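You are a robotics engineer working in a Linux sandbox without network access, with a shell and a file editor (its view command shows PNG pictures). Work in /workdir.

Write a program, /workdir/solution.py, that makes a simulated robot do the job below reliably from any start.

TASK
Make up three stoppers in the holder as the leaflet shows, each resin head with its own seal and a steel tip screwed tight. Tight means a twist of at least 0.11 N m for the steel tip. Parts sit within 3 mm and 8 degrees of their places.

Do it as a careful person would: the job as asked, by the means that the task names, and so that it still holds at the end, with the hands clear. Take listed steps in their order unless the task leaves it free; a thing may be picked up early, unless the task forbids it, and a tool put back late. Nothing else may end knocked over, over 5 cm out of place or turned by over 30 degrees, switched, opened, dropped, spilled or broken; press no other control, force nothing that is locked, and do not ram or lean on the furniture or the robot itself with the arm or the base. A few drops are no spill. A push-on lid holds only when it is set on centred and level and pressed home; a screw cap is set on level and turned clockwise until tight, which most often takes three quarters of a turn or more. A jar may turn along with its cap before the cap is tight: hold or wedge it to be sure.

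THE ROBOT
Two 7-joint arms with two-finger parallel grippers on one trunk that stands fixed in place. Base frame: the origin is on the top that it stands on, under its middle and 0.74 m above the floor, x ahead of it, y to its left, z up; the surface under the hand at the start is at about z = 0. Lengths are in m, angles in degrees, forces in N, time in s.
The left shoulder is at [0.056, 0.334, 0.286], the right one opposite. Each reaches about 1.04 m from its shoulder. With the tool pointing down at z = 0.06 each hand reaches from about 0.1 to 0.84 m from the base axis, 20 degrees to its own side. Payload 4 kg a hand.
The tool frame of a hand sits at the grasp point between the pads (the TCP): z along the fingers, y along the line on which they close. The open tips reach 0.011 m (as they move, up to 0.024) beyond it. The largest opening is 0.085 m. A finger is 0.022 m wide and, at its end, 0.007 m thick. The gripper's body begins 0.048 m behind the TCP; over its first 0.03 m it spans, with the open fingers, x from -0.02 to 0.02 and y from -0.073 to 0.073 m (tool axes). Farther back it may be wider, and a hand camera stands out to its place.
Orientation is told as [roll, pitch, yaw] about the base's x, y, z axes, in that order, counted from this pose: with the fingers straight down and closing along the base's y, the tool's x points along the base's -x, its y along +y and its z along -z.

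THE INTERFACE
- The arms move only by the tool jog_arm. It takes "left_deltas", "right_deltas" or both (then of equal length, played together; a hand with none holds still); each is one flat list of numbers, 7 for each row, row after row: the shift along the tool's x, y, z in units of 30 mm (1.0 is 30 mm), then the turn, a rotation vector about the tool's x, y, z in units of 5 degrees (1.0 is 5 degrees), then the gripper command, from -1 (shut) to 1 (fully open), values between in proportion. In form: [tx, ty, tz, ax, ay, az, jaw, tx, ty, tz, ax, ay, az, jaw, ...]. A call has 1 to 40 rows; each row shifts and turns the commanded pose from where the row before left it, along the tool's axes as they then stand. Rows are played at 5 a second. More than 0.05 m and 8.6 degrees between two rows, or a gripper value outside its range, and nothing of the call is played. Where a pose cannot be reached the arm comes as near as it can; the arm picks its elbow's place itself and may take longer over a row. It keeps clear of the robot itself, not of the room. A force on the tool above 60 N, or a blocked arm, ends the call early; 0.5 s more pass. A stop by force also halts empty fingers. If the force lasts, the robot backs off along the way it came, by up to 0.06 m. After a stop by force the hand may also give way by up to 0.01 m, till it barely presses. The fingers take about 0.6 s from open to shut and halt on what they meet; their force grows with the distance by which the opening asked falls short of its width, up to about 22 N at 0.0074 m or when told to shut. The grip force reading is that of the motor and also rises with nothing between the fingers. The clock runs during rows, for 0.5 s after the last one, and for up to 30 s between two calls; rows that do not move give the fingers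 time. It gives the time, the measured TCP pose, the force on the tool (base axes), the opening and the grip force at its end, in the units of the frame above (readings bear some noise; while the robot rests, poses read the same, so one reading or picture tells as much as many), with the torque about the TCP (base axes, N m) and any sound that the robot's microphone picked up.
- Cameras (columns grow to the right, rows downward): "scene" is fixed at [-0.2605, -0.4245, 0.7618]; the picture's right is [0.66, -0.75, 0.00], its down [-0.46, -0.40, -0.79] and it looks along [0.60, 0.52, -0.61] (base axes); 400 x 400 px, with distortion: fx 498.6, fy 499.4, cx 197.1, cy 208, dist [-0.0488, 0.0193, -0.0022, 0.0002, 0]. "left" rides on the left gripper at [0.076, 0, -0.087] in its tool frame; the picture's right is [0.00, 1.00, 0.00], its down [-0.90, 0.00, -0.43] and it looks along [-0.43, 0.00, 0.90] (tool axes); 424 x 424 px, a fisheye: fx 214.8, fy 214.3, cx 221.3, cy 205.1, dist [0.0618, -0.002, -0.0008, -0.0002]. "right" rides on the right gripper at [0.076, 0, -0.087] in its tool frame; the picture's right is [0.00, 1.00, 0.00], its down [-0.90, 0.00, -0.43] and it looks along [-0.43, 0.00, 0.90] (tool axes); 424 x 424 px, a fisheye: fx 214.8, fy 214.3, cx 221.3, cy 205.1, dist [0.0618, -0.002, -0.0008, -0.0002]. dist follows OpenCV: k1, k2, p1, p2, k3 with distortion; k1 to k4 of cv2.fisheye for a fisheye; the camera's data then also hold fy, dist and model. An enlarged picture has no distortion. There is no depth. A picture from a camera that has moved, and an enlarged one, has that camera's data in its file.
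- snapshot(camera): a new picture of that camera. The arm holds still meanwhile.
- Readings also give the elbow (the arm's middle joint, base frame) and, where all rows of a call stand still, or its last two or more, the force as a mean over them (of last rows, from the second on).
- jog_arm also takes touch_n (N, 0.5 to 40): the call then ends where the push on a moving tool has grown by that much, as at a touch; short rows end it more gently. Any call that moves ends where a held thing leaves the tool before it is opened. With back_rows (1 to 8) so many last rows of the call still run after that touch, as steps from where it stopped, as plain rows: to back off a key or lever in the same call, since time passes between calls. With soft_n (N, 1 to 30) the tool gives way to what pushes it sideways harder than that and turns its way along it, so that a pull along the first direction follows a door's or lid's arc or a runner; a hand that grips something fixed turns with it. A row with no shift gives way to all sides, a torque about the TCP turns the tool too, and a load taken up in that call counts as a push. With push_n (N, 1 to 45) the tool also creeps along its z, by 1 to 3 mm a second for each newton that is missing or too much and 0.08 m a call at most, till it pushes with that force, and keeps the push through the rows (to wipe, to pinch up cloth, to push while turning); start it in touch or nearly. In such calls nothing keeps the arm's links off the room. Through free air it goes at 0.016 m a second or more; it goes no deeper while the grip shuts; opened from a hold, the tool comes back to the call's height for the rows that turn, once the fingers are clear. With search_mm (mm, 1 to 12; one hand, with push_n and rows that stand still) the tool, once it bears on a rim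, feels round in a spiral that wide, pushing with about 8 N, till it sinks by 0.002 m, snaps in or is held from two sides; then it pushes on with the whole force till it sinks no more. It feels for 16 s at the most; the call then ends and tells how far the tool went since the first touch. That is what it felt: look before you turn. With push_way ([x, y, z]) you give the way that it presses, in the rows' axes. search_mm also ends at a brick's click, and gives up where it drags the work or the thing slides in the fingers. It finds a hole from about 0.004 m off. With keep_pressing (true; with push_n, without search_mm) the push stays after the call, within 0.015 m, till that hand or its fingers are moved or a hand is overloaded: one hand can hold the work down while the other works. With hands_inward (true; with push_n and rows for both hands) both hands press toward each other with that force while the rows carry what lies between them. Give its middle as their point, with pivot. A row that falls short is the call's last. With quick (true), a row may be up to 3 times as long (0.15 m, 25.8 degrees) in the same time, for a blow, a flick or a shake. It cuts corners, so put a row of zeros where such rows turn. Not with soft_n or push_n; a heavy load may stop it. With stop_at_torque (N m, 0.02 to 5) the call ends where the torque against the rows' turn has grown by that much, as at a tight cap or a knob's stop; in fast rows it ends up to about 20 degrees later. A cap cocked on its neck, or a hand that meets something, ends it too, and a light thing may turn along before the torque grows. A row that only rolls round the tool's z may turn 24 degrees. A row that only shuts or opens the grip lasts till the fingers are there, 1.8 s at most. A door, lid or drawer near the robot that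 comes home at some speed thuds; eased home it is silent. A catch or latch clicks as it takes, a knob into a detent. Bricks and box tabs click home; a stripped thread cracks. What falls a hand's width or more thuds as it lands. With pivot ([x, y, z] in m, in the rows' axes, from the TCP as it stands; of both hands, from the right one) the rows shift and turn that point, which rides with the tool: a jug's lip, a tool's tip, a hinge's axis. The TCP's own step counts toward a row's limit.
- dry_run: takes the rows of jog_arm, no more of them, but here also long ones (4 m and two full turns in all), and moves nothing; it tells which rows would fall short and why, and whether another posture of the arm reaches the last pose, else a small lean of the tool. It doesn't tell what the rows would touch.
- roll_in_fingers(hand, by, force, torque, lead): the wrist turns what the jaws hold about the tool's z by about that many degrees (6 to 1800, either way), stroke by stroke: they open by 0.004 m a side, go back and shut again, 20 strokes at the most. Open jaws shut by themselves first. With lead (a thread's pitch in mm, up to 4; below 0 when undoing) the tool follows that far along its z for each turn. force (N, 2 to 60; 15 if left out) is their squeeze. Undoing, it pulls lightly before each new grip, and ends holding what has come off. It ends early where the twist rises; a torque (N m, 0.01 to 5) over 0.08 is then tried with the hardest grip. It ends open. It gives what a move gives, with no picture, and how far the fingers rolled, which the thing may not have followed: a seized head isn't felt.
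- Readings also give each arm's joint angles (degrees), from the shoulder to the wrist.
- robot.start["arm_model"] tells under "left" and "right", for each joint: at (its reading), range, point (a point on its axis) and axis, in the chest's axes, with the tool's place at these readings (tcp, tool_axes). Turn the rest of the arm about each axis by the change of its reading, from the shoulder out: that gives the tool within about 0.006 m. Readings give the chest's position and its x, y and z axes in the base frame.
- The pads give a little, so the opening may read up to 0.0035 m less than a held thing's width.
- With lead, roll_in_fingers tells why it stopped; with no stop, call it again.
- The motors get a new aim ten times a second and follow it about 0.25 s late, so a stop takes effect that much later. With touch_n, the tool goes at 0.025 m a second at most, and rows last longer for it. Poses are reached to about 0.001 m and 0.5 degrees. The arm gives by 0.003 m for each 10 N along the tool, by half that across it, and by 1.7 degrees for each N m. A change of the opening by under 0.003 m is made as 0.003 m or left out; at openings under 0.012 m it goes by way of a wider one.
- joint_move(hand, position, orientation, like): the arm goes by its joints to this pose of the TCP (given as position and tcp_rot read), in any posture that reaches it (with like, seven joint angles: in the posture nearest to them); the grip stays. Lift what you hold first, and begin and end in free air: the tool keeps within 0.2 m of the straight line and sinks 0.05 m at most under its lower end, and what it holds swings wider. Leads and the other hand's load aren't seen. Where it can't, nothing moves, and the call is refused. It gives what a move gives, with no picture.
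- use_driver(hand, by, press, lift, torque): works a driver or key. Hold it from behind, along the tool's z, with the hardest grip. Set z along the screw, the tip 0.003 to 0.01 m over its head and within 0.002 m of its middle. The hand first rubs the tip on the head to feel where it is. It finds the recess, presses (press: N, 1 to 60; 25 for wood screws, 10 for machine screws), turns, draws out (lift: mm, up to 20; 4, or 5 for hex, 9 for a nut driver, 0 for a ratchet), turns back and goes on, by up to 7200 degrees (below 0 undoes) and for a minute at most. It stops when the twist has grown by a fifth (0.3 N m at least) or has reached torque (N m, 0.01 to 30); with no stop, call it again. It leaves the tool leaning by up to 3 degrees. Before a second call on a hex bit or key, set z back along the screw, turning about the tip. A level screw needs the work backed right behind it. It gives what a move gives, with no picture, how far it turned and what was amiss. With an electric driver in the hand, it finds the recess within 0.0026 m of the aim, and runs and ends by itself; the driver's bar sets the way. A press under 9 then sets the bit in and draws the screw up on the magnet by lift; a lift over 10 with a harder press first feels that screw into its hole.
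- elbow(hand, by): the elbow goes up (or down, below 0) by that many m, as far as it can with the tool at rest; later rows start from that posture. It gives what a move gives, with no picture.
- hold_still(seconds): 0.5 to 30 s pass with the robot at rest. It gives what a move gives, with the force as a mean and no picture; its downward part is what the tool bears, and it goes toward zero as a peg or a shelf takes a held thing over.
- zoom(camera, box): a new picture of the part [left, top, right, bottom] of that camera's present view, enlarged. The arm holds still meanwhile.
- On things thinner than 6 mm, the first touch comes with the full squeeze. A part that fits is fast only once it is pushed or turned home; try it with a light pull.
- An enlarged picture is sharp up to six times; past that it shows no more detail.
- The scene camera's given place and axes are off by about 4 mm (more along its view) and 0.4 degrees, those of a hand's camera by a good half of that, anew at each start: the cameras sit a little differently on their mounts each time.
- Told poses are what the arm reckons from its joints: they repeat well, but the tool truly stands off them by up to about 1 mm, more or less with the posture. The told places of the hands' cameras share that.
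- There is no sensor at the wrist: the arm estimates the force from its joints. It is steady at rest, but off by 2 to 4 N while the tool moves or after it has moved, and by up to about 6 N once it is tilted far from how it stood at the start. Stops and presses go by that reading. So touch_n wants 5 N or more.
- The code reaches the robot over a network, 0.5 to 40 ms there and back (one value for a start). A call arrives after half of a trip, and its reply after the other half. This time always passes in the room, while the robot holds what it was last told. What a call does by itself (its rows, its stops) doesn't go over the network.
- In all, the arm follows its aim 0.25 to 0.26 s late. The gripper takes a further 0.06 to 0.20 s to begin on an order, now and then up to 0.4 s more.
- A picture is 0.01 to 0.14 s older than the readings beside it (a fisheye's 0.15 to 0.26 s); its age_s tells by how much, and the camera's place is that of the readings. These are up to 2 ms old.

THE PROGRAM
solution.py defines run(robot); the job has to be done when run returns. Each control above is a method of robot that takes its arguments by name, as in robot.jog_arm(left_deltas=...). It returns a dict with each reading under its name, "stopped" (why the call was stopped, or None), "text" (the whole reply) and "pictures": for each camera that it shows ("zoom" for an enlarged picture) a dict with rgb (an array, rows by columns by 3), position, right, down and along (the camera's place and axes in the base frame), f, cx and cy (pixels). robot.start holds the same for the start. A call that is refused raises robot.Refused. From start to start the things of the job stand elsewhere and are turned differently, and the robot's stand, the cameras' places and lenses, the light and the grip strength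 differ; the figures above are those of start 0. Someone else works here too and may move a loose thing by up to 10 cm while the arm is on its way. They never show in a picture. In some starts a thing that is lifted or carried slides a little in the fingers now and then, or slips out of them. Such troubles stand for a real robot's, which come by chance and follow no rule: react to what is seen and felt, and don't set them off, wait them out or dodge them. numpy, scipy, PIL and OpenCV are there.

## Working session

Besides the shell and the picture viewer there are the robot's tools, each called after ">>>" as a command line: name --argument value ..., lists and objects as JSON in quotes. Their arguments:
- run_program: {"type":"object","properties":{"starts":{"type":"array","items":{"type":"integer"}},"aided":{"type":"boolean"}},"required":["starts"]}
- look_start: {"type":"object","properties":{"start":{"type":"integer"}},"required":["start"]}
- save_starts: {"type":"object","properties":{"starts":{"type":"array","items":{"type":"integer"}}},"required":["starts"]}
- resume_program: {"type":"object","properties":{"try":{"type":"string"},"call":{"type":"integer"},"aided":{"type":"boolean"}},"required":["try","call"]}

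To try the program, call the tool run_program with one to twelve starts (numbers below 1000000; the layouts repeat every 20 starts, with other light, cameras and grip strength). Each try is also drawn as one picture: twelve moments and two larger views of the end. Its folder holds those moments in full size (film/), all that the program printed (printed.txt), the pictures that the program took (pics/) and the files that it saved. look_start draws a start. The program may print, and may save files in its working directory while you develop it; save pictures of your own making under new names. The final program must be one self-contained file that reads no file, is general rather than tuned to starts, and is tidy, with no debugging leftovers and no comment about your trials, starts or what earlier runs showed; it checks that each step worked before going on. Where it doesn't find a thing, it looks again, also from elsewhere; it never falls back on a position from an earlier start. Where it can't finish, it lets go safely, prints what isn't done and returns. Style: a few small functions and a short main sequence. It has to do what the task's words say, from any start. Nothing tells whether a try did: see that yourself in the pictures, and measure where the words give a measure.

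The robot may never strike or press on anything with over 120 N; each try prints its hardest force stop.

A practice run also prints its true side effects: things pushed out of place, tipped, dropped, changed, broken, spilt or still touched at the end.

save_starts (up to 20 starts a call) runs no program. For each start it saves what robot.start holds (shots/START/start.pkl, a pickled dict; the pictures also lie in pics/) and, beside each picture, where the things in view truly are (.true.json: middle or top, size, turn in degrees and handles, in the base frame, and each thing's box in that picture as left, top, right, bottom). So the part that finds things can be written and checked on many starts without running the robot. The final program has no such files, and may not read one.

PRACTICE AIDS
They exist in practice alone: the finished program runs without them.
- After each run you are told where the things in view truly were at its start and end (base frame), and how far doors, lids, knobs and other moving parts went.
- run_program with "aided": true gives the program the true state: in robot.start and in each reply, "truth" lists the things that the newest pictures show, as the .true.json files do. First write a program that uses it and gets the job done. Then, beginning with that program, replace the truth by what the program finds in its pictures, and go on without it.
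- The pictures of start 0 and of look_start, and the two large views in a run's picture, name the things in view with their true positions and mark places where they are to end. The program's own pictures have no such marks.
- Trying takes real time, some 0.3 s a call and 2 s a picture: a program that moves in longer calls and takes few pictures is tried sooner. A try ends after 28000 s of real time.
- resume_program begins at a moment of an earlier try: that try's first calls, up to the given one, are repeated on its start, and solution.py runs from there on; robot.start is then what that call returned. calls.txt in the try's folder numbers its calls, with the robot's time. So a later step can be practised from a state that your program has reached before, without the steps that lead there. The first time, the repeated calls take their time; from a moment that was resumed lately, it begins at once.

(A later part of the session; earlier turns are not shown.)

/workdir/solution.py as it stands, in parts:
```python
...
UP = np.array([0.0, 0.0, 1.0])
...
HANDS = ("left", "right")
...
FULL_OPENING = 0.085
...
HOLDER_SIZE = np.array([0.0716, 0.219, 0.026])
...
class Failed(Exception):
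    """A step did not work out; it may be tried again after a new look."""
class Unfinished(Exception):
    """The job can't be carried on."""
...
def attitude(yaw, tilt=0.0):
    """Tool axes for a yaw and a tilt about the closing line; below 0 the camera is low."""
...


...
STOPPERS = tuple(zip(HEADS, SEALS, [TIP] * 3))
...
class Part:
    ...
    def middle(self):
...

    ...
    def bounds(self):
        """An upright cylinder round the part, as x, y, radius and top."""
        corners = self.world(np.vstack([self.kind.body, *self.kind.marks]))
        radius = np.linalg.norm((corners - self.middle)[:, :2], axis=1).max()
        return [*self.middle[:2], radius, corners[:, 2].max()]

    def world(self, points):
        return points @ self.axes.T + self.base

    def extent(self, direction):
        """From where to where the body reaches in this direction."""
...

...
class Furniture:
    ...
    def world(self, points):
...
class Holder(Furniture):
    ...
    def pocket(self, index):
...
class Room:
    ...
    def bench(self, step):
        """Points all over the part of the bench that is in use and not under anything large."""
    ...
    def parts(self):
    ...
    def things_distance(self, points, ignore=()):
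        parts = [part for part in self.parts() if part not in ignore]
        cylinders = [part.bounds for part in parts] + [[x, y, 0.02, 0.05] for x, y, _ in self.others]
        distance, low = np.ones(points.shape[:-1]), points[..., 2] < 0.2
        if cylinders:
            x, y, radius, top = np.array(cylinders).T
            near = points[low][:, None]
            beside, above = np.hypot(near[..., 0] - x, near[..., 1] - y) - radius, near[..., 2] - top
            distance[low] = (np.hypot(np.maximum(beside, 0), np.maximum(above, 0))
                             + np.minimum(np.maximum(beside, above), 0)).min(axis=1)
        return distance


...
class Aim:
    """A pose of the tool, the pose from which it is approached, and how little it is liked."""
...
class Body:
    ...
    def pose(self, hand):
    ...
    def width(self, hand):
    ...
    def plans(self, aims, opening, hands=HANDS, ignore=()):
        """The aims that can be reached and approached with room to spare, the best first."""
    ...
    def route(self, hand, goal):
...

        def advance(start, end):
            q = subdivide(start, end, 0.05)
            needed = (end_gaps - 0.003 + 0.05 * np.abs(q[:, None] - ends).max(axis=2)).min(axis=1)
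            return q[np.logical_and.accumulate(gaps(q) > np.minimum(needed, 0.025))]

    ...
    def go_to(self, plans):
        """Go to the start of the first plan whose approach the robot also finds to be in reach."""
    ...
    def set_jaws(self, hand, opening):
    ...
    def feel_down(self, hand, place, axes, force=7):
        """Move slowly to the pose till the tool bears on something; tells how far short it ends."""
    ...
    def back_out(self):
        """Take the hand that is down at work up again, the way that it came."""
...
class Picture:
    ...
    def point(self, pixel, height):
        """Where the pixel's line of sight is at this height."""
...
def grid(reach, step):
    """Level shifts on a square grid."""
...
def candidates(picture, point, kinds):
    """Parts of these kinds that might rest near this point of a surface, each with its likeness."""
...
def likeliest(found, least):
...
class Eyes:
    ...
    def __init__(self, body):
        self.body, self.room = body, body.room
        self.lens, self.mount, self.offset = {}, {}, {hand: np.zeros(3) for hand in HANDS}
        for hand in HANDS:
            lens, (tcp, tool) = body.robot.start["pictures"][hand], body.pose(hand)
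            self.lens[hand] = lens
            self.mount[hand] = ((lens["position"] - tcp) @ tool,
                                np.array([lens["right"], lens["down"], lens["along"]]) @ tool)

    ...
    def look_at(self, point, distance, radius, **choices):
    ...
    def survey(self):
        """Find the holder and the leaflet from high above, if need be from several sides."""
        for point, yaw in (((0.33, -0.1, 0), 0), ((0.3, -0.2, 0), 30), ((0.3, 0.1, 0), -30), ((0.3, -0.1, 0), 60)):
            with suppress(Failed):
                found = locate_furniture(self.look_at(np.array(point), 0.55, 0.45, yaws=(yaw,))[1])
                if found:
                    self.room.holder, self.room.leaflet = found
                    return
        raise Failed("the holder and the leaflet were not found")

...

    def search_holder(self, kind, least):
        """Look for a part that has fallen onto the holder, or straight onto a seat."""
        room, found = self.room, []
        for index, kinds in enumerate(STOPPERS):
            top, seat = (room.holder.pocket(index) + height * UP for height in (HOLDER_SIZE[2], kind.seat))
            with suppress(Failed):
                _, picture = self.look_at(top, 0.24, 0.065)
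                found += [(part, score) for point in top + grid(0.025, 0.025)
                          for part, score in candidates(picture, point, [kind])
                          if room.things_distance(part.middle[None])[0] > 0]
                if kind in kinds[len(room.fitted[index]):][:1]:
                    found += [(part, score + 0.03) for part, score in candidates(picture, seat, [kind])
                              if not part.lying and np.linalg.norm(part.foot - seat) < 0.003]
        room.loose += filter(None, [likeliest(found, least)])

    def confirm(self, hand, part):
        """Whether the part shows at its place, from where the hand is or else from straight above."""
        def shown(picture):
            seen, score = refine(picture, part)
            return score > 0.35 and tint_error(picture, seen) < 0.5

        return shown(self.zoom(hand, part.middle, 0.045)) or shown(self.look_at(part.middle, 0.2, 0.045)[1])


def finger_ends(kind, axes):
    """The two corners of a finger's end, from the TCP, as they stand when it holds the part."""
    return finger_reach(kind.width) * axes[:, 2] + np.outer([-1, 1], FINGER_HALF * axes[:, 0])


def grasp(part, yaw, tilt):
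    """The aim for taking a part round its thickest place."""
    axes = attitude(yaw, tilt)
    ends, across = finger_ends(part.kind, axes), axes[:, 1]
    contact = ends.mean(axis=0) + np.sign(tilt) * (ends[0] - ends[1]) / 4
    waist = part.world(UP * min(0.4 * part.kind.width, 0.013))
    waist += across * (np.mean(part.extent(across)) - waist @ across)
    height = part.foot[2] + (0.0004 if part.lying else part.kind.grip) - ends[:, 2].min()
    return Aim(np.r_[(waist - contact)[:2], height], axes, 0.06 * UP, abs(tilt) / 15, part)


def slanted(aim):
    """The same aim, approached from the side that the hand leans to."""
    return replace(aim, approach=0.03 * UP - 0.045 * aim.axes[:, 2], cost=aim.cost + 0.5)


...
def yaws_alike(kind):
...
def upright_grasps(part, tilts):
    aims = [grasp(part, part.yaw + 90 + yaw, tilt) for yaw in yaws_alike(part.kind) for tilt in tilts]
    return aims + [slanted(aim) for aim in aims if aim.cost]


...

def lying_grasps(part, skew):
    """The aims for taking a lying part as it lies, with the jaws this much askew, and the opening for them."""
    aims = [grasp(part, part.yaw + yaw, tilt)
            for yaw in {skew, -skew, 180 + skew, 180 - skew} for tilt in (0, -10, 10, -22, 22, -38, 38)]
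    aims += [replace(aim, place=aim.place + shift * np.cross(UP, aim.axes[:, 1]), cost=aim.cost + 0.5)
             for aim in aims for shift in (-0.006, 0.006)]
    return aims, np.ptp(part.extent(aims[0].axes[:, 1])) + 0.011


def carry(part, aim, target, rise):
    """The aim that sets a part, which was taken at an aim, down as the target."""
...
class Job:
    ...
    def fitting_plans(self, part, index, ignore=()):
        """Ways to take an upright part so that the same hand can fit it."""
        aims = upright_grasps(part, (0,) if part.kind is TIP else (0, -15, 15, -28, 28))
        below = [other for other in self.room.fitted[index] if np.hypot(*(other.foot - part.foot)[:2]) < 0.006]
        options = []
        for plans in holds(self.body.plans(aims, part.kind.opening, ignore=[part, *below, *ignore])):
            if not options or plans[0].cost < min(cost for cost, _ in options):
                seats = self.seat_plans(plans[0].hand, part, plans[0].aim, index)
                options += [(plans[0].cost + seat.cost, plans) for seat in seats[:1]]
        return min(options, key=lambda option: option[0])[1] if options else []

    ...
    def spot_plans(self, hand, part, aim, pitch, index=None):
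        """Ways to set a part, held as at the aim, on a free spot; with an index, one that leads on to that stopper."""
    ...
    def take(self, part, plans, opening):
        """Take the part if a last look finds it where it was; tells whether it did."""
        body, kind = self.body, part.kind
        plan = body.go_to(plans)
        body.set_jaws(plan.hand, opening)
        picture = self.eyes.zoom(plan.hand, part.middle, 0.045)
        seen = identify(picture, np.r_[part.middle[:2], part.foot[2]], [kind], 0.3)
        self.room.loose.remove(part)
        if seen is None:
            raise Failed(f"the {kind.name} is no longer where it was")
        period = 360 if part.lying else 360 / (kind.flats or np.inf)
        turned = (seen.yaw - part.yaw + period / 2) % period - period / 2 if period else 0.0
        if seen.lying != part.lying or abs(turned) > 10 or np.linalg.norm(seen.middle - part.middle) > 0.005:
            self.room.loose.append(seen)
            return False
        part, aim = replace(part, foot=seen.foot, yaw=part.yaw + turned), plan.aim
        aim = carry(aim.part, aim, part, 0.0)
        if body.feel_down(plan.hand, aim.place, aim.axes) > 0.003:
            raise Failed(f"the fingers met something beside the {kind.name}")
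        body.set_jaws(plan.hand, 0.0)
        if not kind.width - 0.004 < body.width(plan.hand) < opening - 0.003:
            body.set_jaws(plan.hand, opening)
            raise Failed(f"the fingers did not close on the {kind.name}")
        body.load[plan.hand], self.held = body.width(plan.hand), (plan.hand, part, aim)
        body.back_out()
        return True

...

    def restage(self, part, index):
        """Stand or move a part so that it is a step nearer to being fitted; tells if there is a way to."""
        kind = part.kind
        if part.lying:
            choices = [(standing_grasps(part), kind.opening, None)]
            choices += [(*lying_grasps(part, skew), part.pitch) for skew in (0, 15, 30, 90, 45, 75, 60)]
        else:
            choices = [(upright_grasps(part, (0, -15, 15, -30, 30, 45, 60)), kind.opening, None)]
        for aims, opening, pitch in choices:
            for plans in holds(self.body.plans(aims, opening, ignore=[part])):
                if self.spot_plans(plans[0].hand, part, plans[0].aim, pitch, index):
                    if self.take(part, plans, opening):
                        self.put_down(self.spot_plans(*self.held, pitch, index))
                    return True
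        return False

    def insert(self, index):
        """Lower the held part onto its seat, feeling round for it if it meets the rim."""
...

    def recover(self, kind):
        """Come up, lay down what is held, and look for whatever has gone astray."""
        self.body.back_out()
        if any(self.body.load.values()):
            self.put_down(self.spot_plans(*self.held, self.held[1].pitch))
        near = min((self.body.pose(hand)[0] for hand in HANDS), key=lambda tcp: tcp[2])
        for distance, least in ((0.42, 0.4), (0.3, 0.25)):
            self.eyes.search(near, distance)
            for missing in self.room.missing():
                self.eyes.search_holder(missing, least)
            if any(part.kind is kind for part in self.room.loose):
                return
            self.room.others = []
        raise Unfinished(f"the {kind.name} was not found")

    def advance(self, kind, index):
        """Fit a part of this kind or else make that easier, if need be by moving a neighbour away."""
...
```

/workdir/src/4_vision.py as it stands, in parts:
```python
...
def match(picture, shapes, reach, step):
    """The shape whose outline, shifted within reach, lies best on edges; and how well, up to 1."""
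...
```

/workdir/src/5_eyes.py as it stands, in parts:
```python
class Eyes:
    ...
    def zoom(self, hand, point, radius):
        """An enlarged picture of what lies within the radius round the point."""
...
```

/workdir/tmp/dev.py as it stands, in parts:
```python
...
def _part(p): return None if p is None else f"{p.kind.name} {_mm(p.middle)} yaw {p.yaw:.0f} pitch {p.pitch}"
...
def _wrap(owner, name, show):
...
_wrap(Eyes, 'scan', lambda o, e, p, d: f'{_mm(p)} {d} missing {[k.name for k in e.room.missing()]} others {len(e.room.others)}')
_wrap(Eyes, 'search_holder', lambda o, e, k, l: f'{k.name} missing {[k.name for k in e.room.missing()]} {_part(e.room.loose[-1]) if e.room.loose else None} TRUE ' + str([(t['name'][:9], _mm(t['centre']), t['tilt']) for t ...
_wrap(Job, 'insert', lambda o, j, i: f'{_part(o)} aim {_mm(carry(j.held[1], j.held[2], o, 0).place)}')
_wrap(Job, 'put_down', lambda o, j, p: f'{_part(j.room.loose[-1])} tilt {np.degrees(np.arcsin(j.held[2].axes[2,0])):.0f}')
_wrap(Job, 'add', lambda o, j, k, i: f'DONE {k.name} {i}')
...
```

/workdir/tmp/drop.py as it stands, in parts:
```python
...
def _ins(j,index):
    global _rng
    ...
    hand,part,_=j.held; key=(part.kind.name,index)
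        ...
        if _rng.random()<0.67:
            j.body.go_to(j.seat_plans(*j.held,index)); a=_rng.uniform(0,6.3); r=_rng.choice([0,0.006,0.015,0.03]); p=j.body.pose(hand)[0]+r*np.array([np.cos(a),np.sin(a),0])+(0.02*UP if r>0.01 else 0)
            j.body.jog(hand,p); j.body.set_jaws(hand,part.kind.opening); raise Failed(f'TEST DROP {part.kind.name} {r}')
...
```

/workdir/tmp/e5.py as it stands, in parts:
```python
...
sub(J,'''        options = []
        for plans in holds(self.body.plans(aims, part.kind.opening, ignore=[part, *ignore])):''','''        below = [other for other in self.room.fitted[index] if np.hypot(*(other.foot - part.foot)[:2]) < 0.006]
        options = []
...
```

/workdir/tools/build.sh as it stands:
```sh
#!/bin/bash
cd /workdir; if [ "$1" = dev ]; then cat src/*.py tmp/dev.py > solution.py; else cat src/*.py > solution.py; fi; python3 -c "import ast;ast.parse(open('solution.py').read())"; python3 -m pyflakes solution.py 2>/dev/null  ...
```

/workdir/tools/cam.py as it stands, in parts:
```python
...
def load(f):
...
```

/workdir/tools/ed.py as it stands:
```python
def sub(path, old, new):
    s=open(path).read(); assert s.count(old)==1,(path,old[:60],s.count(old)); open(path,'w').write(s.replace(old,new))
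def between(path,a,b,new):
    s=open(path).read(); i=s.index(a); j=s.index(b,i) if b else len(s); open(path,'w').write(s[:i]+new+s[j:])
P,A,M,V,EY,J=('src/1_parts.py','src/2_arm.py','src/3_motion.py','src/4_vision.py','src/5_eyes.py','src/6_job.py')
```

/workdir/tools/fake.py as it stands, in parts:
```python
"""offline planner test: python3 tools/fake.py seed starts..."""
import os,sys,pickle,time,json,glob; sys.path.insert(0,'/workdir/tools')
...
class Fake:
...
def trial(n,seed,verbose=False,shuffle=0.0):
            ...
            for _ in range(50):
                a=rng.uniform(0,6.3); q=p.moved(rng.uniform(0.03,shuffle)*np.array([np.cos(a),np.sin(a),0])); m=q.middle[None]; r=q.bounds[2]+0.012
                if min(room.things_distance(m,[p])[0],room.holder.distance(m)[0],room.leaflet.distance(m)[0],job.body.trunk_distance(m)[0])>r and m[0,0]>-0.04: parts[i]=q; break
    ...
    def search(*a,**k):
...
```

>>> run_program --starts '[14,15,16,19]' --aided true

```text
start 14: the program ran to its end; ended at 700 s after 438 calls; force stops 0; side effects: none; picture: runs/021_start14/film.png
truly, at the start (base frame, m): square resin head middle [0.408, -0.066, 0.028], turned -96.0 degrees; ribbed seal middle [0.313, -0.144, 0.011], turned 12.0 degrees; six-sided resin head middle [0.423, 0.04, 0.028], turned -49.0 degrees; ribbed seal middle [0.198, -0.044, 0.011], turned -9.0 degrees; eight-sided resin head middle [0.355, 0.219, 0.028], turned 78.0 degrees; ribbed seal middle [0.292, -0.256, 0.011], turned 125.0 degrees; steel tip middle [0.238, 0.309, 0.009], turned 14.0 degrees; steel tip middle [0.293, 0.326, 0.009], turned -61.0 degrees; steel tip middle [0.131, -0.237, 0.009], turned -92.0 degrees; leaflet middle [0.599, -0.024, 0.133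], turned -96.0 degrees; pouring funnel middle [0.44, 0.46, 0.027], turned 90.0 degrees; funnel block middle [0.44, 0.46, 0.01], turned -90.0 degrees; thumb nut middle [0.335, 0.42, 0.008], turned 90.0 degrees; ball stopper pattern middle [0.345, 0.495, 0.022], turned -90.0 degrees; thumb nut middle [0.265, 0.42, 0.008], turned 90.0 degrees; locating dome middle [0.475, 0.54, 0.009], turned 90.0 degrees
truly, at the end (base frame, m): square resin head middle [0.319, 0.097, 0.043], turned -90.0 degrees; ribbed seal middle [0.313, -0.144, 0.011], turned 12.0 degrees; six-sided resin head middle [0.32, 0.025, 0.043], turned -30.0 degrees; ribbed seal middle [0.198, -0.044, 0.011], turned -9.0 degrees; eight-sided resin head middle [0.314, -0.044, 0.046], turned 108.0 degrees; ribbed seal middle [0.292, -0.256, 0.011], turned 125.0 degrees; steel tip middle [0.238, 0.309, 0.009], turned 14.0 degrees; steel tip middle [0.293, 0.326, 0.009], turned -61.0 degrees; steel tip middle [0.131, -0.237, 0.009], turned -92.0 degrees; faceted stopper pattern middle [0.265, 0.575, 0.023], turned -90.0 degrees; pointed stopper pattern middle [0.265, 0.495, 0.025], turned -90.0 degrees
Trying again: the square head is no longer where it was.
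Trying again: TEST DROP eight-sided head 0.015.
Stopping: the eight-sided head was not found. Not done: black seal in the square head's pocket; steel tip in the square head's pocket; white seal in the six-sided head's pocket; steel tip in the six-sided head's pocket; eight-sided head in the eight-sided head's pocket; red seal in the eight-sided head's pocket; steel tip in the eight-sided head's pocket.

start 15: the program ran to its end; ended at 3860 s after 1953 calls; force stops 0; side effects: none; picture: runs/021_start15/film.png
truly, at the start (base frame, m): square resin head middle [0.156, 0.088, 0.028], turned 95.0 degrees; ribbed seal middle [0.127, 0.006, 0.011], turned -93.0 degrees; six-sided resin head middle [0.213, 0.167, 0.028], turned -5.0 degrees; ribbed seal middle [0.131, -0.076, 0.011], turned 70.0 degrees; eight-sided resin head middle [0.382, 0.106, 0.028], turned 102.0 degrees; ribbed seal middle [0.089, -0.171, 0.011], turned 78.0 degrees; steel tip middle [0.258, -0.263, 0.009], turned 54.0 degrees; steel tip middle [0.223, 0.085, 0.009], turned 174.0 degrees; steel tip middle [0.474, 0.072, 0.009], turned 64.0 degrees; leaflet middle [0.507, -0.195, 0.133], turned -87.0 degrees; pouring funnel middle [0.39, 0.36, 0.027], turned 90.0 degrees; funnel block middle [0.39, 0.36, 0.01], turned -90.0 degrees; locating dome middle [0.425, 0.44, 0.009], turned 90.0 degrees; thumb nut middle [0.285, 0.32, 0.008], turned 90.0 degrees; ball stopper pattern middle [0.295, 0.395, 0.022], turned -90.0 degrees; locating dome middle [0.37, 0.44, 0.009], turned 90.0 degrees
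truly, at the end (base frame, m): square resin head middle [0.27, -0.003, 0.043], turned 91.0 degrees; ribbed seal middle [0.27, -0.003, 0.052], turned -146.0 degrees; six-sided resin head middle [0.27, -0.075, 0.043], turned -29.0 degrees; ribbed seal middle [0.269, -0.075, 0.052], turned 37.0 degrees; eight-sided resin head middle [0.27, -0.147, 0.043], turned 45.0 degrees; ribbed seal middle [0.271, -0.147, 0.052], turned 129.0 degrees; steel tip middle [0.27, -0.075, 0.078], turned 177.0 degrees; steel tip middle [0.27, -0.003, 0.078], turned 58.0 degrees; steel tip middle [0.27, -0.147, 0.078], turned -4.0 degrees; faceted stopper pattern middle [0.215, 0.475, 0.023], turned -90.0 degrees; pointed stopper pattern middle [0.215, 0.395, 0.025], turned -90.0 degrees; mould box base middle [0.27, 0.695, 0.049], turned -90.0 degrees
Trying again: TEST DROP eight-sided head 0.006.
Trying again: the eight-sided head is no longer where it was.
Trying again: the eight-sided head is no longer where it was.
Trying again: the eight-sided head is no longer where it was.
Trying again: the eight-sided head is no longer where it was.
Trying again: TEST DROP black seal 0.03.
Trying again: TEST DROP white seal 0.015.
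Trying again: TEST DROP red seal 0.03.
Trying again: TEST DROP steel tip 0.006.
Trying again: TEST DROP steel tip 0.0.
Trying again: TEST DROP steel tip 0.0.
All three stoppers are made up.

start 16: the program ran to its end; ended at 2028 s after 776 calls; force stops 0; side effects: none; picture: runs/021_start16/film.png
truly, at the start (base frame, m): square resin head middle [0.196, -0.175, 0.028], turned -52.0 degrees; ribbed seal middle [0.319, -0.359, 0.011], turned 117.0 degrees; six-sided resin head middle [0.332, 0.119, 0.028], turned 167.0 degrees; ribbed seal middle [0.224, -0.526, 0.011], turned 31.0 degrees; eight-sided resin head middle [0.447, 0.036, 0.028], turned -109.0 degrees; ribbed seal middle [0.416, -0.236, 0.011], turned 175.0 degrees; steel tip middle [0.252, -0.126, 0.009], turned 108.0 degrees; steel tip middle [0.222, -0.292, 0.009], turned 164.0 degrees; steel tip middle [0.404, -0.299, 0.009], turned 167.0 degrees; leaflet middle [0.618, -0.191, 0.133], turned -90.0 degrees; thumb nut middle [0.335, 0.22, 0.008], turned 90.0 degrees; lid middle [0.665, -0.655, 0.173], turned -115.0 degrees; pouring funnel middle [0.44, 0.26, 0.027], turned 90.0 degrees; thumb nut middle [0.265, 0.22, 0.008], turned 90.0 degrees; funnel block middle [0.44, 0.26, 0.01], turned -90.0 degrees; spray can middle [0.665, -0.655, 0.089], turned -115.0 degrees
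truly, at the end (base frame, m): square resin head middle [0.32, -0.103, 0.043], turned 0.0 degrees; ribbed seal middle [0.319, -0.359, 0.011], turned 117.0 degrees; six-sided resin head middle [0.32, -0.175, 0.043], turned 90.0 degrees; ribbed seal middle [0.224, -0.526, 0.011], turned 31.0 degrees; eight-sided resin head middle [0.447, 0.036, 0.028], turned -109.0 degrees; ribbed seal middle [0.41, -0.384, 0.011], turned -180.0 degrees; steel tip middle [0.168, -0.087, 0.016], turned 23.0 degrees; steel tip middle [0.222, -0.292, 0.009], turned 164.0 degrees; steel tip middle [0.411, -0.206, 0.016], turned -98.0 degrees
Trying again: TEST DROP square head 0.015.
Trying again: the square head is no longer where it was.
Trying again: TEST DROP six-sided head 0.0.
Trying again: the part slipped in the fingers.
Stopping: the six-sided head could not be fitted. Not done: black seal in the square head's pocket; steel tip in the square head's pocket; six-sided head in the six-sided head's pocket; white seal in the six-sided head's pocket; steel tip in the six-sided head's pocket; eight-sided head in the eight-sided head's pocket; red seal in the eight-sided head's pocket; steel tip in the eight-sided head's pocket.

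start 19: the program ran to its end; ended at 1587 s after 504 calls; force stops 0; side effects: none; picture: runs/021_start19/film.png
truly, at the start (base frame, m): square resin head middle [0.252, 0.089, 0.028], turned -4.0 degrees; ribbed seal middle [0.18, -0.192, 0.011], turned -85.0 degrees; six-sided resin head middle [0.404, -0.05, 0.028], turned 180.0 degrees; ribbed seal middle [0.396, -0.184, 0.011], turned 16.0 degrees; eight-sided resin head middle [0.375, 0.12, 0.028], turned -5.0 degrees; ribbed seal middle [0.236, -0.027, 0.011], turned 16.0 degrees; steel tip middle [0.29, -0.335, 0.009], turned 23.0 degrees; steel tip middle [0.141, -0.041, 0.009], turned 137.0 degrees; steel tip middle [0.355, 0.206, 0.009], turned 42.0 degrees; leaflet middle [0.584, -0.241, 0.133], turned -85.0 degrees; pouring funnel middle [0.44, 0.31, 0.027], turned 90.0 degrees; thumb nut middle [0.335, 0.27, 0.008], turned 90.0 degrees; funnel block middle [0.44, 0.31, 0.01], turned -90.0 degrees; ball stopper pattern middle [0.345, 0.345, 0.022], turned -90.0 degrees; thumb nut middle [0.265, 0.27, 0.008], turned 90.0 degrees; locating dome middle [0.42, 0.39, 0.009], turned 90.0 degrees
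truly, at the end (base frame, m): square resin head middle [0.313, -0.042, 0.054], turned 1.0 degrees; ribbed seal middle [0.18, -0.192, 0.011], turned -85.0 degrees; six-sided resin head middle [0.471, 0.085, 0.028], turned -150.0 degrees; ribbed seal middle [0.396, -0.184, 0.011], turned 16.0 degrees; eight-sided resin head middle [0.375, 0.12, 0.028], turned -5.0 degrees; ribbed seal middle [0.23, 0.055, 0.011], turned 15.0 degrees; steel tip middle [0.29, -0.335, 0.009], turned 23.0 degrees; steel tip middle [0.141, -0.041, 0.009], turned 137.0 degrees; steel tip middle [0.355, 0.206, 0.009], turned 42.0 degrees; faceted stopper pattern middle [0.265, 0.425, 0.023], turned -90.0 degrees
Trying again: TEST DROP square head 0.015.
Trying again: the red seal is no longer where it was.
Stopping: the square head could not be fitted. Not done: square head in the square head's pocket; black seal in the square head's pocket; steel tip in the square head's pocket; six-sided head in the six-sided head's pocket; white seal in the six-sided head's pocket; steel tip in the six-sided head's pocket; eight-sided head in the eight-sided head's pocket; red seal in the eight-sided head's pocket; steel tip in the eight-sided head's pocket.
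```

```bash
cd /workdir; for s in 14 15 16 19; do echo == $s; grep -e SEARCH_HOLDER -e PRINT -e "ADD" runs/021_start$s/log.txt | sed -e 's/cpu.*//' -e 's/-sided//g' -e 's/Trying again: //' -e 's/SEARCH_HOLDER/SH/'| cut -c1-250 | head -30; done
```

```text
== 14
[88] PRINT the square head is no longer where it was.
[107] ADD DONE square head 0 
[122] ADD DONE six head 1 
[135] PRINT TEST DROP eight head 0.015.
[275] SH eight head missing ['eight head'] steel tip [236.3, 308.3, 9.3] yaw 14 pitch 8 TRUE [('square re', [319.0, 97.0, 43.0], 0), ('six', [320.0, 25.0, 43.0], 0), ('eight-sid', [314.0, -44.0, 46.0], 27)] 
[434] SH eight head missing ['eight head'] steel tip [236.3, 308.3, 9.3] yaw 14 pitch 8 TRUE [('square re', [319.0, 97.0, 43.0], 0), ('six', [320.0, 25.0, 43.0], 0), ('eight-sid', [314.0, -44.0, 46.0], 27)] 
[434] PRINT Stopping: the eight head was not found. Not done: black seal in the square head's pocket; steel tip in the square head's pocket; white seal in the six head's pocket; steel tip in the six head's pocket; eight head in the eight head's pocke
== 15
[83] ADD DONE square head 0 
[98] ADD DONE six head 1 
[112] PRINT TEST DROP eight head 0.006.
[227] SH eight head missing ['eight head'] steel tip [472.8, 71.9, 9.0] yaw 117 pitch 13 TRUE [('square re', [270.0, -3.0, 43.0], 0), ('six', [270.0, -75.0, 43.0], 0), ('eight-sid', [283.0, -151.0, 35.0], 90)] 
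[401] SH eight head missing [] eight head [268.1, -145.6, 43.8] yaw 342 pitch 0 TRUE [('square re', [270.0, -3.0, 43.0], 0), ('six', [270.0, -75.0, 43.0], 0), ('eight-sid', [283.0, -151.0, 35.0], 90)] 
[406] PRINT the eight head is no longer where it was.
[530] SH eight head missing [] eight head [268.1, -145.7, 43.8] yaw 340 pitch 0 TRUE [('square re', [270.0, -3.0, 43.0], 0), ('six', [270.0, -75.0, 43.0], 0), ('eight-sid', [283.0, -151.0, 35.0], 90)] 
[534] PRINT the eight head is no longer where it was.
[656] SH eight head missing [] eight head [267.7, -146.2, 43.8] yaw 342 pitch 0 TRUE [('square re', [270.0, -3.0, 43.0], 0), ('six', [270.0, -75.0, 43.0], 0), ('eight-sid', [283.0, -151.0, 35.0], 90)] 
[660] PRINT the eight head is no longer where it was.
[783] SH eight head missing ['eight head'] steel tip [472.8, 71.9, 9.0] yaw 117 pitch 13 TRUE [('square re', [270.0, -3.0, 43.0], 0), ('six', [270.0, -75.0, 43.0], 0), ('eight-sid', [283.0, -151.0, 35.0], 90)] 
[948] SH eight head missing [] eight head [269.6, -145.2, 43.8] yaw 340 pitch 0 TRUE [('square re', [270.0, -3.0, 43.0], 0), ('six', [270.0, -75.0, 43.0], 0), ('eight-sid', [283.0, -151.0, 35.0], 90)] 
[953] PRINT the eight head is no longer where it was.
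[1071] SH eight head missing ['eight head'] steel tip [472.8, 71.9, 9.0] yaw 117 pitch 13 TRUE [('square re', [270.0, -3.0, 43.0], 0), ('six', [270.0, -75.0, 43.0], 0), ('eight-sid', [283.0, -151.0, 35.0], 90)] 
[1235] SH eight head missing [] eight head [269.6, -146.6, 43.8] yaw 341 pitch 0 TRUE [('square re', [270.0, -3.0, 43.0], 0), ('six', [270.0, -75.0, 43.0], 0), ('eight-sid', [283.0, -151.0, 35.0], 90)] 
[1300] ADD DONE eight head 2 
[1314] PRINT TEST DROP black seal 0.03.
[1364] ADD DONE black seal 0 
[1376] PRINT TEST DROP white seal 0.015.
[1446] ADD DONE white seal 1 
[1458] PRINT TEST DROP red seal 0.03.
[1514] ADD DONE red seal 2 
[1577] PRINT TEST DROP steel tip 0.006.
[1656] ADD DONE steel tip 0 
[1689] PRINT TEST DROP steel tip 0.0.
[1803] SH steel tip missing [] steel tip [270.1, -74.6, 81.5] yaw 0 pitch None TRUE [('steel tip', [270.0, -75.0, 81.0], 0), ('steel tip', [270.0, -3.0, 78.0], 0), ('steel tip', [474.0, 72.0, 9.0], 103)] 
[1818] ADD DONE steel tip 1 
[1852] PRINT TEST DROP steel tip 0.0.
[1949] ADD DONE steel tip 2 
[1949] PRINT All three stoppers are made up.
== 16
[83] PRINT TEST DROP square head 0.015.
[225] SH square head missing [] square head [321.7, -81.3, 39.0] yaw 3 pitch None TRUE [('square re', [323.0, -81.0, 54.0], 0), ('six', [332.0, 119.0, 28.0], 0), ('eight-sid', [447.0, 36.0, 28.0], 0)] 
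[229] PRINT the square head is no longer where it was.
[349] SH square head missing [] square head [322.0, -81.3, 39.0] yaw 3 pitch None TRUE [('square re', [323.0, -81.0, 54.0], 0), ('six', [332.0, 119.0, 28.0], 0), ('eight-sid', [447.0, 36.0, 28.0], 0)] 
[363] ADD DONE square head 0 
[376] PRINT TEST DROP six head 0.0.
[468] SH six head missing [] six head [318.3, -174.0, 28.0] yaw 0 pitch None TRUE [('square re', [320.0, -103.0, 43.0], 0), ('six', [320.0, -175.0, 43.0], 0), ('eight-sid', [447.0, 36.0, 28.0], 0)] 
[562] PRINT the part slipped in the fingers.
[773] PRINT Stopping: the six head could not be fitted. Not done: black seal in the square head's pocket; steel tip in the square head's pocket; six head in the six head's pocket; white seal in the six head's pocket; steel tip in the six head's pocke
== 19
[82] PRINT TEST DROP square head 0.015.
[209] SH square head missing [] square head [312.6, -42.1, 39.0] yaw 1 pitch None TRUE [('square re', [313.0, -42.0, 54.0], 0), ('six', [404.0, -50.0, 28.0], 0), ('eight-sid', [375.0, 120.0, 28.0], 0)] 
[214] PRINT the red seal is no longer where it was.
[499] PRINT Stopping: the square head could not be fitted. Not done: square head in the square head's pocket; black seal in the square head's pocket; steel tip in the square head's pocket; six head in the six head's pocket; white seal in the six head
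```

```bash
cd /workdir && python3 - <<'EOF'
import glob,re,cv2,numpy as np
ims=[]
for s,calls in ((14,(275,)),(15,(227,401)),(16,(225,229))):
    r=f'runs/021_start{s}'; L=[l for l in open(r+'/calls.txt')]; Z=sorted(glob.glob(r+'/pics/*zoom.png'))
    zi=[int(re.match(r'\s*(\d+)',l)[1]) for l in L if 'zoom' in l]
    for c in calls:
        k=max(i for i,n in enumerate(zi) if n<=c)
        if s==16 and c==225: k-=2
        ims.append(cv2.resize(cv2.imread(Z[k]),(300,300)))
cv2.imwrite('tmp/a.png',np.hstack(ims))
EOF
```

```text
(no output)
```

View /workdir/tmp/a.png

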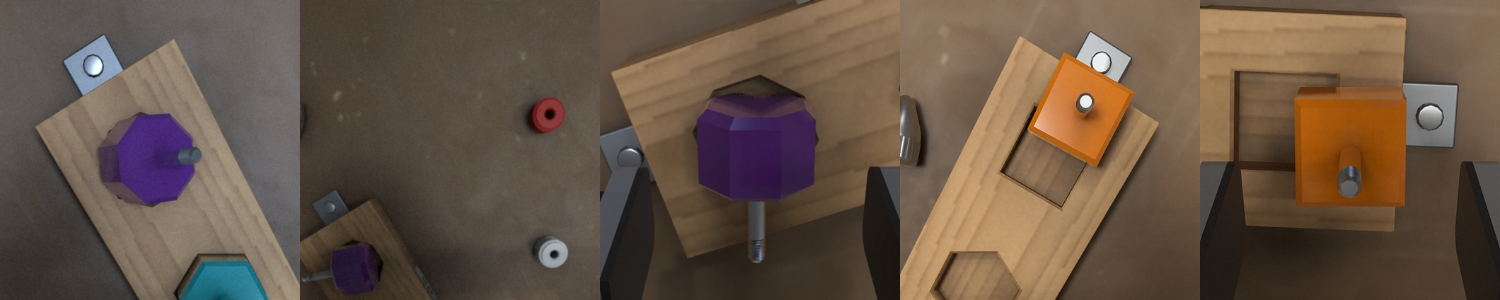

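```bash
cd /workdir && cat > tmp/e6.py <<'EOF'
import sys; sys.path.insert(0,'tools')
from ed import *
between(P,'''        """An upright cylinder round the part''','''    def world(self, points):
        return points @ self.axes''','''        """Upright cylinders round the body and round its stud or bore, as x, y, radius and top."""
        pieces = [self.world(corners) for corners in (self.kind.body, *self.kind.marks[1:])]
        return [[*piece[:, :2].mean(axis=0), np.linalg.norm((piece - piece.mean(axis=0))[:, :2], axis=1).max(),
                 piece[:, 2].max()] for piece in pieces]

''')
sub(A,'''        parts = [part for part in self.parts() if part not in ignore]
        cylinders = [part.bounds for part in parts] + [[x, y, 0.02, 0.05] for x, y, _ in self.others]
''','''        cylinders = [cylinder for part in self.parts() if part not in ignore for cylinder in part.bounds]
        cylinders += [[x, y, 0.02, 0.05] for x, y, _ in self.others]
''')
sub('tools/fake.py','q.bounds[2]','q.bounds[0][2]')
between(EY,'    def search_holder(','    def confirm(','''    def search_holder(self, kind, least):
        """A part that has fallen onto the holder or onto a stopper, as nearly as its pose can be told."""
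        room, found = self.room, []
        for index, fitted in enumerate(room.fitted):
            top = room.holder.pocket(index) + HOLDER_SIZE[2] * UP
            points = list(top + grid(0.025, 0.025))
            if 0 < len(fitted) < 3:
                points.append(room.holder.pocket(index) + STOPPERS[index][len(fitted)].seat * UP)
            with suppress(Failed):
                _, picture = self.look_at(top, 0.24, 0.065)
                found += [(part, score) for point in points for part, score in candidates(picture, point, [kind])
                          if point[2] > top[2] or room.things_distance(part.middle[None])[0] > 0.002]
        return likeliest(found, least)

''')
sub(J,'''        below = [other for other in self.room.fitted[index] if np.hypot(*(other.foot - part.foot)[:2]) < 0.006]
''','')
sub(J,'[part, *below, *ignore]','[part, *ignore]')
between(J,'def grasp(part','def slanted','''def grasp(part, yaw, tilt, depth=0.0004):
    """The aim for taking a part round its thickest place, with the finger tips this far over its foot."""
    axes = attitude(yaw, tilt)
    ends, across = finger_ends(part.kind, axes), axes[:, 1]
    contact = ends.mean(axis=0) + np.sign(tilt) * (ends[0] - ends[1]) / 4
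    waist = part.world(UP * min(0.4 * part.kind.width, 0.013))
    waist += across * (np.mean(part.extent(across)) - waist @ across)
    height = part.foot[2] + depth - ends[:, 2].min()
    return Aim(np.r_[(waist - contact)[:2], height], axes, 0.06 * UP, abs(tilt) / 15, part)


''')
sub(J,'''    aims = [grasp(part, part.yaw + 90 + yaw, tilt) for yaw in yaws_alike(part.kind) for tilt in tilts]''','''    aims = [grasp(part, part.yaw + 90 + yaw, tilt, part.kind.grip) for yaw in yaws_alike(part.kind) for tilt in tilts]''')
sub(J,'''def lying_grasps(part, skew):
    """The aims for taking a lying part as it lies,''','''def low_grasps(part, skew):
    """The aims for taking a part low down as it lies,''')
sub(J,'''[(*lying_grasps(part, skew), part.pitch) for skew in (0, 15, 30, 90, 45, 75, 60)]''','''[(*low_grasps(part, skew), part.pitch) for skew in SKEWS]''')
sub(J,'def finger_ends(','SKEWS = (0, 15, 30, 90, 45, 75, 60)     # of the jaws to a lying part, the best first\n\n\ndef finger_ends(')
between(J,'''        part, aim = replace(part, foot=seen.foot''','''    def restage(''','''        part = replace(part, foot=seen.foot, yaw=part.yaw + turned)
        self.pick_up(plan.hand, carry(plan.aim.part, plan.aim, part, 0.0), 0.003)
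        return True

    def pick_up(self, hand, aim, allowed):
        """Lower the open fingers to within so much of the aim, shut them on its part and lift that."""
        body, kind, opening = self.body, aim.part.kind, self.body.opening[hand]
        if body.feel_down(hand, aim.place, aim.axes) > allowed:
            raise Failed(f"the fingers met something beside the {kind.name}")
        body.set_jaws(hand, 0.0)
        if not kind.width - 0.004 < body.width(hand) < opening - 0.003:
            body.set_jaws(hand, opening)
            raise Failed(f"the fingers did not close on the {kind.name}")
        body.load[hand], self.held = body.width(hand), (hand, aim.part, aim)
        body.back_out()

    def put_down(self, plans, allowed=0.012):
        """Set the held part on the bench, unless it meets something more than so far above it."""
        body, plan = self.body, self.body.go_to(plans)
        hand, aim = plan.hand, plan.aim
        if body.feel_down(hand, aim.place - 0.008 * UP, aim.axes, force=5) - 0.008 > allowed:
            self.room.others.append(aim.part.foot)
            raise Failed("something lies on the free spot")
        body.set_jaws(hand, max(body.width(hand), aim.part.kind.width) + 0.016)
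        self.room.loose.append(aim.part)
        body.back_out()

    def lay_aside(self):
        """Come up, and put down whatever is in the fingers, however it hangs there."""
        self.body.back_out()
        if any(self.body.load.values()):
            self.put_down(self.spot_plans(*self.held, self.held[1].pitch), 0.03)

    def rescue(self, part):
        """Lift a part off the holder and lay it on the bench."""
        choices = [low_grasps(part, skew) for skew in SKEWS]
        opening = min(max(opening for _, opening in choices) + 0.006, FULL_OPENING)
        aims = [replace(aim, cost=aim.cost + 0.3 * rank * part.lying)
                for rank, (aims, _) in enumerate(choices) for aim in aims]
        plan = self.body.go_to(self.body.plans(aims, opening))
        self.body.set_jaws(plan.hand, opening)
        self.pick_up(plan.hand, plan.aim, 0.008)
        self.lay_aside()

''')
between(J,'''    def recover(''','''    def advance(''','''    def recover(self, kind):
        """Lay down what is held, and look for whatever has gone astray."""
        self.lay_aside()
        near = min((self.body.pose(hand)[0] for hand in HANDS), key=lambda tcp: tcp[2])
        for distance, least in ((0.42, 0.25), (0.3, 0.1)):
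            self.eyes.search(near, distance)
            for missing in self.room.missing():
                part = self.eyes.search_holder(missing, least)
                if part:
                    self.rescue(part)
            if any(part.kind is kind for part in self.room.loose):
                return
            self.room.others = []
        raise Unfinished(f"the {kind.name} was not found")

''')
between(J,'''        with suppress(Failed):
            self.body.back_out()''','''        for hand in HANDS:
            with suppress(Failed):
                self.body.park''','''        with suppress(Failed):
            self.lay_aside()
''')
sub('tmp/dev.py',"missing {[k.name for k in e.room.missing()]} {_part(e.room.loose[-1]) if e.room.loose else None} TRUE","{l} -> {_part(o)} TRUE")
sub('tmp/dev.py',"_wrap(Job, 'put_down', lambda o, j, p:","_wrap(Job, 'put_down', lambda o, j, *p:")
EOF
python3 tmp/e6.py; tools/build.sh dev; sed -i 's/_rng.choice(\[0,0.006,0.015,0.03\])/_rng.choice([0,0.005,0.01,0.015,0.025])/' tmp/drop.py; cat tmp/drop.py >> solution.py; python3 tools/fake.py 1 9 8
```

```text
9 1 ok  takes 12 calls 160 short 0 cpu 15 []
8 1 ok  takes 15 calls 204 short 0 cpu 15 []
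```

>>> run_program --starts '[14,15,16,19]' --aided true

```text
start 14: the program ran to its end; ended at 733 s after 451 calls; force stops 0; side effects: none; picture: runs/022_start14/film.png
truly, at the start (base frame, m): square resin head middle [0.408, -0.066, 0.028], turned -96.0 degrees; ribbed seal middle [0.313, -0.144, 0.011], turned 12.0 degrees; six-sided resin head middle [0.423, 0.04, 0.028], turned -49.0 degrees; ribbed seal middle [0.198, -0.044, 0.011], turned -9.0 degrees; eight-sided resin head middle [0.355, 0.219, 0.028], turned 78.0 degrees; ribbed seal middle [0.292, -0.256, 0.011], turned 125.0 degrees; steel tip middle [0.238, 0.309, 0.009], turned 14.0 degrees; steel tip middle [0.293, 0.326, 0.009], turned -61.0 degrees; steel tip middle [0.131, -0.237, 0.009], turned -92.0 degrees; leaflet middle [0.599, -0.024, 0.133], turned -96.0 degrees; pouring funnel middle [0.44, 0.46, 0.027], turned 90.0 degrees; funnel block middle [0.44, 0.46, 0.01], turned -90.0 degrees; thumb nut middle [0.335, 0.42, 0.008], turned 90.0 degrees; ball stopper pattern middle [0.345, 0.495, 0.022], turned -90.0 degrees; thumb nut middle [0.265, 0.42, 0.008], turned 90.0 degrees; locating dome middle [0.475, 0.54, 0.009], turned 90.0 degrees
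truly, at the end (base frame, m): square resin head middle [0.319, 0.098, 0.043], turned -90.0 degrees; ribbed seal middle [0.313, -0.144, 0.011], turned 12.0 degrees; six-sided resin head middle [0.32, 0.025, 0.043], turned -30.0 degrees; ribbed seal middle [0.198, -0.044, 0.011], turned -9.0 degrees; eight-sided resin head middle [0.316, -0.042, 0.046], turned 77.0 degrees; ribbed seal middle [0.292, -0.256, 0.011], turned 125.0 degrees; steel tip middle [0.238, 0.309, 0.009], turned 14.0 degrees; steel tip middle [0.293, 0.326, 0.009], turned -61.0 degrees; steel tip middle [0.131, -0.237, 0.009], turned -92.0 degrees; faceted stopper pattern middle [0.265, 0.575, 0.023], turned -90.0 degrees; pointed stopper pattern middle [0.265, 0.495, 0.025], turned -90.0 degrees
Trying again: TEST DROP eight-sided head 0.01.
Stopping: the eight-sided head was not found. Not done: black seal in the square head's pocket; steel tip in the square head's pocket; white seal in the six-sided head's pocket; steel tip in the six-sided head's pocket; eight-sided head in the eight-sided head's pocket; red seal in the eight-sided head's pocket; steel tip in the eight-sided head's pocket.

start 15: the program ran to its end; ended at 2072 s after 1180 calls; force stops 0; side effects: st tip0 is still touched; picture: runs/022_start15/film.png
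truly, at the start (base frame, m): square resin head middle [0.156, 0.088, 0.028], turned 95.0 degrees; ribbed seal middle [0.127, 0.006, 0.011], turned -93.0 degrees; six-sided resin head middle [0.213, 0.167, 0.028], turned -5.0 degrees; ribbed seal middle [0.131, -0.076, 0.011], turned 70.0 degrees; eight-sided resin head middle [0.382, 0.106, 0.028], turned 102.0 degrees; ribbed seal middle [0.089, -0.171, 0.011], turned 78.0 degrees; steel tip middle [0.258, -0.263, 0.009], turned 54.0 degrees; steel tip middle [0.223, 0.085, 0.009], turned 174.0 degrees; steel tip middle [0.474, 0.072, 0.009], turned 64.0 degrees; leaflet middle [0.507, -0.195, 0.133], turned -87.0 degrees; pouring funnel middle [0.39, 0.36, 0.027], turned 90.0 degrees; funnel block middle [0.39, 0.36, 0.01], turned -90.0 degrees; locating dome middle [0.425, 0.44, 0.009], turned 90.0 degrees; thumb nut middle [0.285, 0.32, 0.008], turned 90.0 degrees; ball stopper pattern middle [0.295, 0.395, 0.022], turned -90.0 degrees; locating dome middle [0.37, 0.44, 0.009], turned 90.0 degrees
truly, at the end (base frame, m): square resin head middle [0.27, -0.003, 0.043], turned 91.0 degrees; ribbed seal middle [0.27, -0.003, 0.052], turned -104.0 degrees; six-sided resin head middle [-0.067, -0.578, 0.22], turned 115.0 degrees; ribbed seal middle [-0.07, -0.575, 0.229], turned -105.0 degrees; eight-sided resin head middle [0.271, -0.147, 0.043], turned 45.0 degrees; ribbed seal middle [0.271, -0.147, 0.052], turned 16.0 degrees; steel tip middle [-0.078, -0.568, 0.256], turned -120.0 degrees; steel tip middle [0.27, -0.003, 0.078], turned 57.0 degrees; steel tip middle [0.474, 0.072, 0.009], turned 64.0 degrees; faceted stopper pattern middle [0.215, 0.475, 0.023], turned -90.0 degrees; pointed stopper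 pattern middle [0.215, 0.395, 0.025], turned -90.0 degrees; mould box base middle [0.27, 0.695, 0.049], turned -90.0 degrees
Trying again: TEST DROP eight-sided head 0.005.
Trying again: TEST DROP black seal 0.015.
Trying again: TEST DROP white seal 0.015.
Trying again: TEST DROP red seal 0.015.
Trying again: the steel tip is no longer where it was.
Trying again: TEST DROP steel tip 0.01.
Trying again: TEST DROP steel tip 0.0.
Trying again: something lies on the free spot.
Trying again: something lies on the free spot.
Trying again: something lies on the free spot.
Trying again: something lies on the free spot.
Trying again: something lies on the free spot.
Trying again: something lies on the free spot.
Trying again: something lies on the free spot.
Trying again: something lies on the free spot.
Trying again: something lies on the free spot.
Trying again: something lies on the free spot.
Trying again: something lies on the free spot.
Trying again: something lies on the free spot.
Trying again: something lies on the free spot.
Trying again: something lies on the free spot.
Trying again: something lies on the free spot.
Trying again: something lies on the free spot.
Trying again: something lies on the free spot.
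Trying again: something lies on the free spot.
Trying again: something lies on the free spot.
Trying again: something lies on the free spot.
Trying again: something lies on the free spot.
Trying again: something lies on the free spot.
Trying again: something lies on the free spot.
Stopping: the steel tip could not be fitted. Not done: steel tip in the six-sided head's pocket; steel tip in the eight-sided head's pocket.

start 16: the program ran to its end; ended at 2493 s after 1249 calls; force stops 0; side effects: none; picture: runs/022_start16/film.png
truly, at the start (base frame, m): square resin head middle [0.196, -0.175, 0.028], turned -52.0 degrees; ribbed seal middle [0.319, -0.359, 0.011], turned 117.0 degrees; six-sided resin head middle [0.332, 0.119, 0.028], turned 167.0 degrees; ribbed seal middle [0.224, -0.526, 0.011], turned 31.0 degrees; eight-sided resin head middle [0.447, 0.036, 0.028], turned -109.0 degrees; ribbed seal middle [0.416, -0.236, 0.011], turned 175.0 degrees; steel tip middle [0.252, -0.126, 0.009], turned 108.0 degrees; steel tip middle [0.222, -0.292, 0.009], turned 164.0 degrees; steel tip middle [0.404, -0.299, 0.009], turned 167.0 degrees; leaflet middle [0.618, -0.191, 0.133], turned -90.0 degrees; thumb nut middle [0.335, 0.22, 0.008], turned 90.0 degrees; lid middle [0.665, -0.655, 0.173], turned -115.0 degrees; pouring funnel middle [0.44, 0.26, 0.027], turned 90.0 degrees; thumb nut middle [0.265, 0.22, 0.008], turned 90.0 degrees; funnel block middle [0.44, 0.26, 0.01], turned -90.0 degrees; spray can middle [0.665, -0.655, 0.089], turned -115.0 degrees
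truly, at the end (base frame, m): square resin head middle [0.32, -0.103, 0.043], turned 2.0 degrees; ribbed seal middle [0.32, -0.103, 0.052], turned 150.0 degrees; six-sided resin head middle [0.32, -0.175, 0.043], turned 91.0 degrees; ribbed seal middle [0.319, -0.175, 0.052], turned 27.0 degrees; eight-sided resin head middle [0.32, -0.247, 0.043], turned 131.0 degrees; ribbed seal middle [0.32, -0.247, 0.052], turned 161.0 degrees; steel tip middle [0.32, -0.103, 0.078], turned 151.0 degrees; steel tip middle [0.32, -0.247, 0.078], turned 23.0 degrees; steel tip middle [0.32, -0.175, 0.078], turned 151.0 degrees
Trying again: the part slipped in the fingers.
Trying again: TEST DROP square head 0.015.
Trying again: the part slipped in the fingers.
Trying again: TEST DROP six-sided head 0.0.
Trying again: the part slipped in the fingers.
Trying again: the part slipped in the fingers.
Trying again: TEST DROP black seal 0.025.
Trying again: the part slipped in the fingers.
Trying again: TEST DROP red seal 0.015.
Trying again: TEST DROP steel tip 0.005.
Trying again: the part slipped in the fingers.
Trying again: the part slipped in the fingers.
Trying again: TEST DROP steel tip 0.015.
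Trying again: the part slipped in the fingers.
Trying again: the part slipped in the fingers.
Trying again: TEST DROP steel tip 0.015.
Trying again: the part slipped in the fingers.
Trying again: the part slipped in the fingers.
All three stoppers are made up.

start 19: the program ran to its end; ended at 2222 s after 1366 calls; force stops 0; side effects: none; picture: runs/022_start19/film.png
truly, at the start (base frame, m): square resin head middle [0.252, 0.089, 0.028], turned -4.0 degrees; ribbed seal middle [0.18, -0.192, 0.011], turned -85.0 degrees; six-sided resin head middle [0.404, -0.05, 0.028], turned 180.0 degrees; ribbed seal middle [0.396, -0.184, 0.011], turned 16.0 degrees; eight-sided resin head middle [0.375, 0.12, 0.028], turned -5.0 degrees; ribbed seal middle [0.236, -0.027, 0.011], turned 16.0 degrees; steel tip middle [0.29, -0.335, 0.009], turned 23.0 degrees; steel tip middle [0.141, -0.041, 0.009], turned 137.0 degrees; steel tip middle [0.355, 0.206, 0.009], turned 42.0 degrees; leaflet middle [0.584, -0.241, 0.133], turned -85.0 degrees; pouring funnel middle [0.44, 0.31, 0.027], turned 90.0 degrees; thumb nut middle [0.335, 0.27, 0.008], turned 90.0 degrees; funnel block middle [0.44, 0.31, 0.01], turned -90.0 degrees; ball stopper pattern middle [0.345, 0.345, 0.022], turned -90.0 degrees; thumb nut middle [0.265, 0.27, 0.008], turned 90.0 degrees; locating dome middle [0.42, 0.39, 0.009], turned 90.0 degrees
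truly, at the end (base frame, m): square resin head middle [0.32, -0.053, 0.043], turned 0.0 degrees; ribbed seal middle [0.266, 0.041, 0.011], turned -84.0 degrees; six-sided resin head middle [0.32, -0.125, 0.043], turned 30.0 degrees; ribbed seal middle [0.396, -0.184, 0.011], turned 16.0 degrees; eight-sided resin head middle [0.32, -0.197, 0.043], turned 0.0 degrees; ribbed seal middle [0.236, -0.027, 0.011], turned 16.0 degrees; steel tip middle [0.29, -0.335, 0.009], turned 23.0 degrees; steel tip middle [0.141, -0.041, 0.009], turned 137.0 degrees; steel tip middle [0.355, 0.206, 0.009], turned 42.0 degrees; faceted stopper pattern middle [0.265, 0.425, 0.023], turned -90.0 degrees
Trying again: TEST DROP square head 0.015.
Trying again: TEST DROP six-sided head 0.005.
Trying again: TEST DROP black seal 0.01.
Trying again: the fingers did not close on the black seal.
Trying again: the fingers did not close on the black seal.
Stopping: the black seal was not found. Not done: black seal in the square head's pocket; steel tip in the square head's pocket; white seal in the six-sided head's pocket; steel tip in the six-sided head's pocket; red seal in the eight-sided head's pocket; steel tip in the eight-sided head's pocket.
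```

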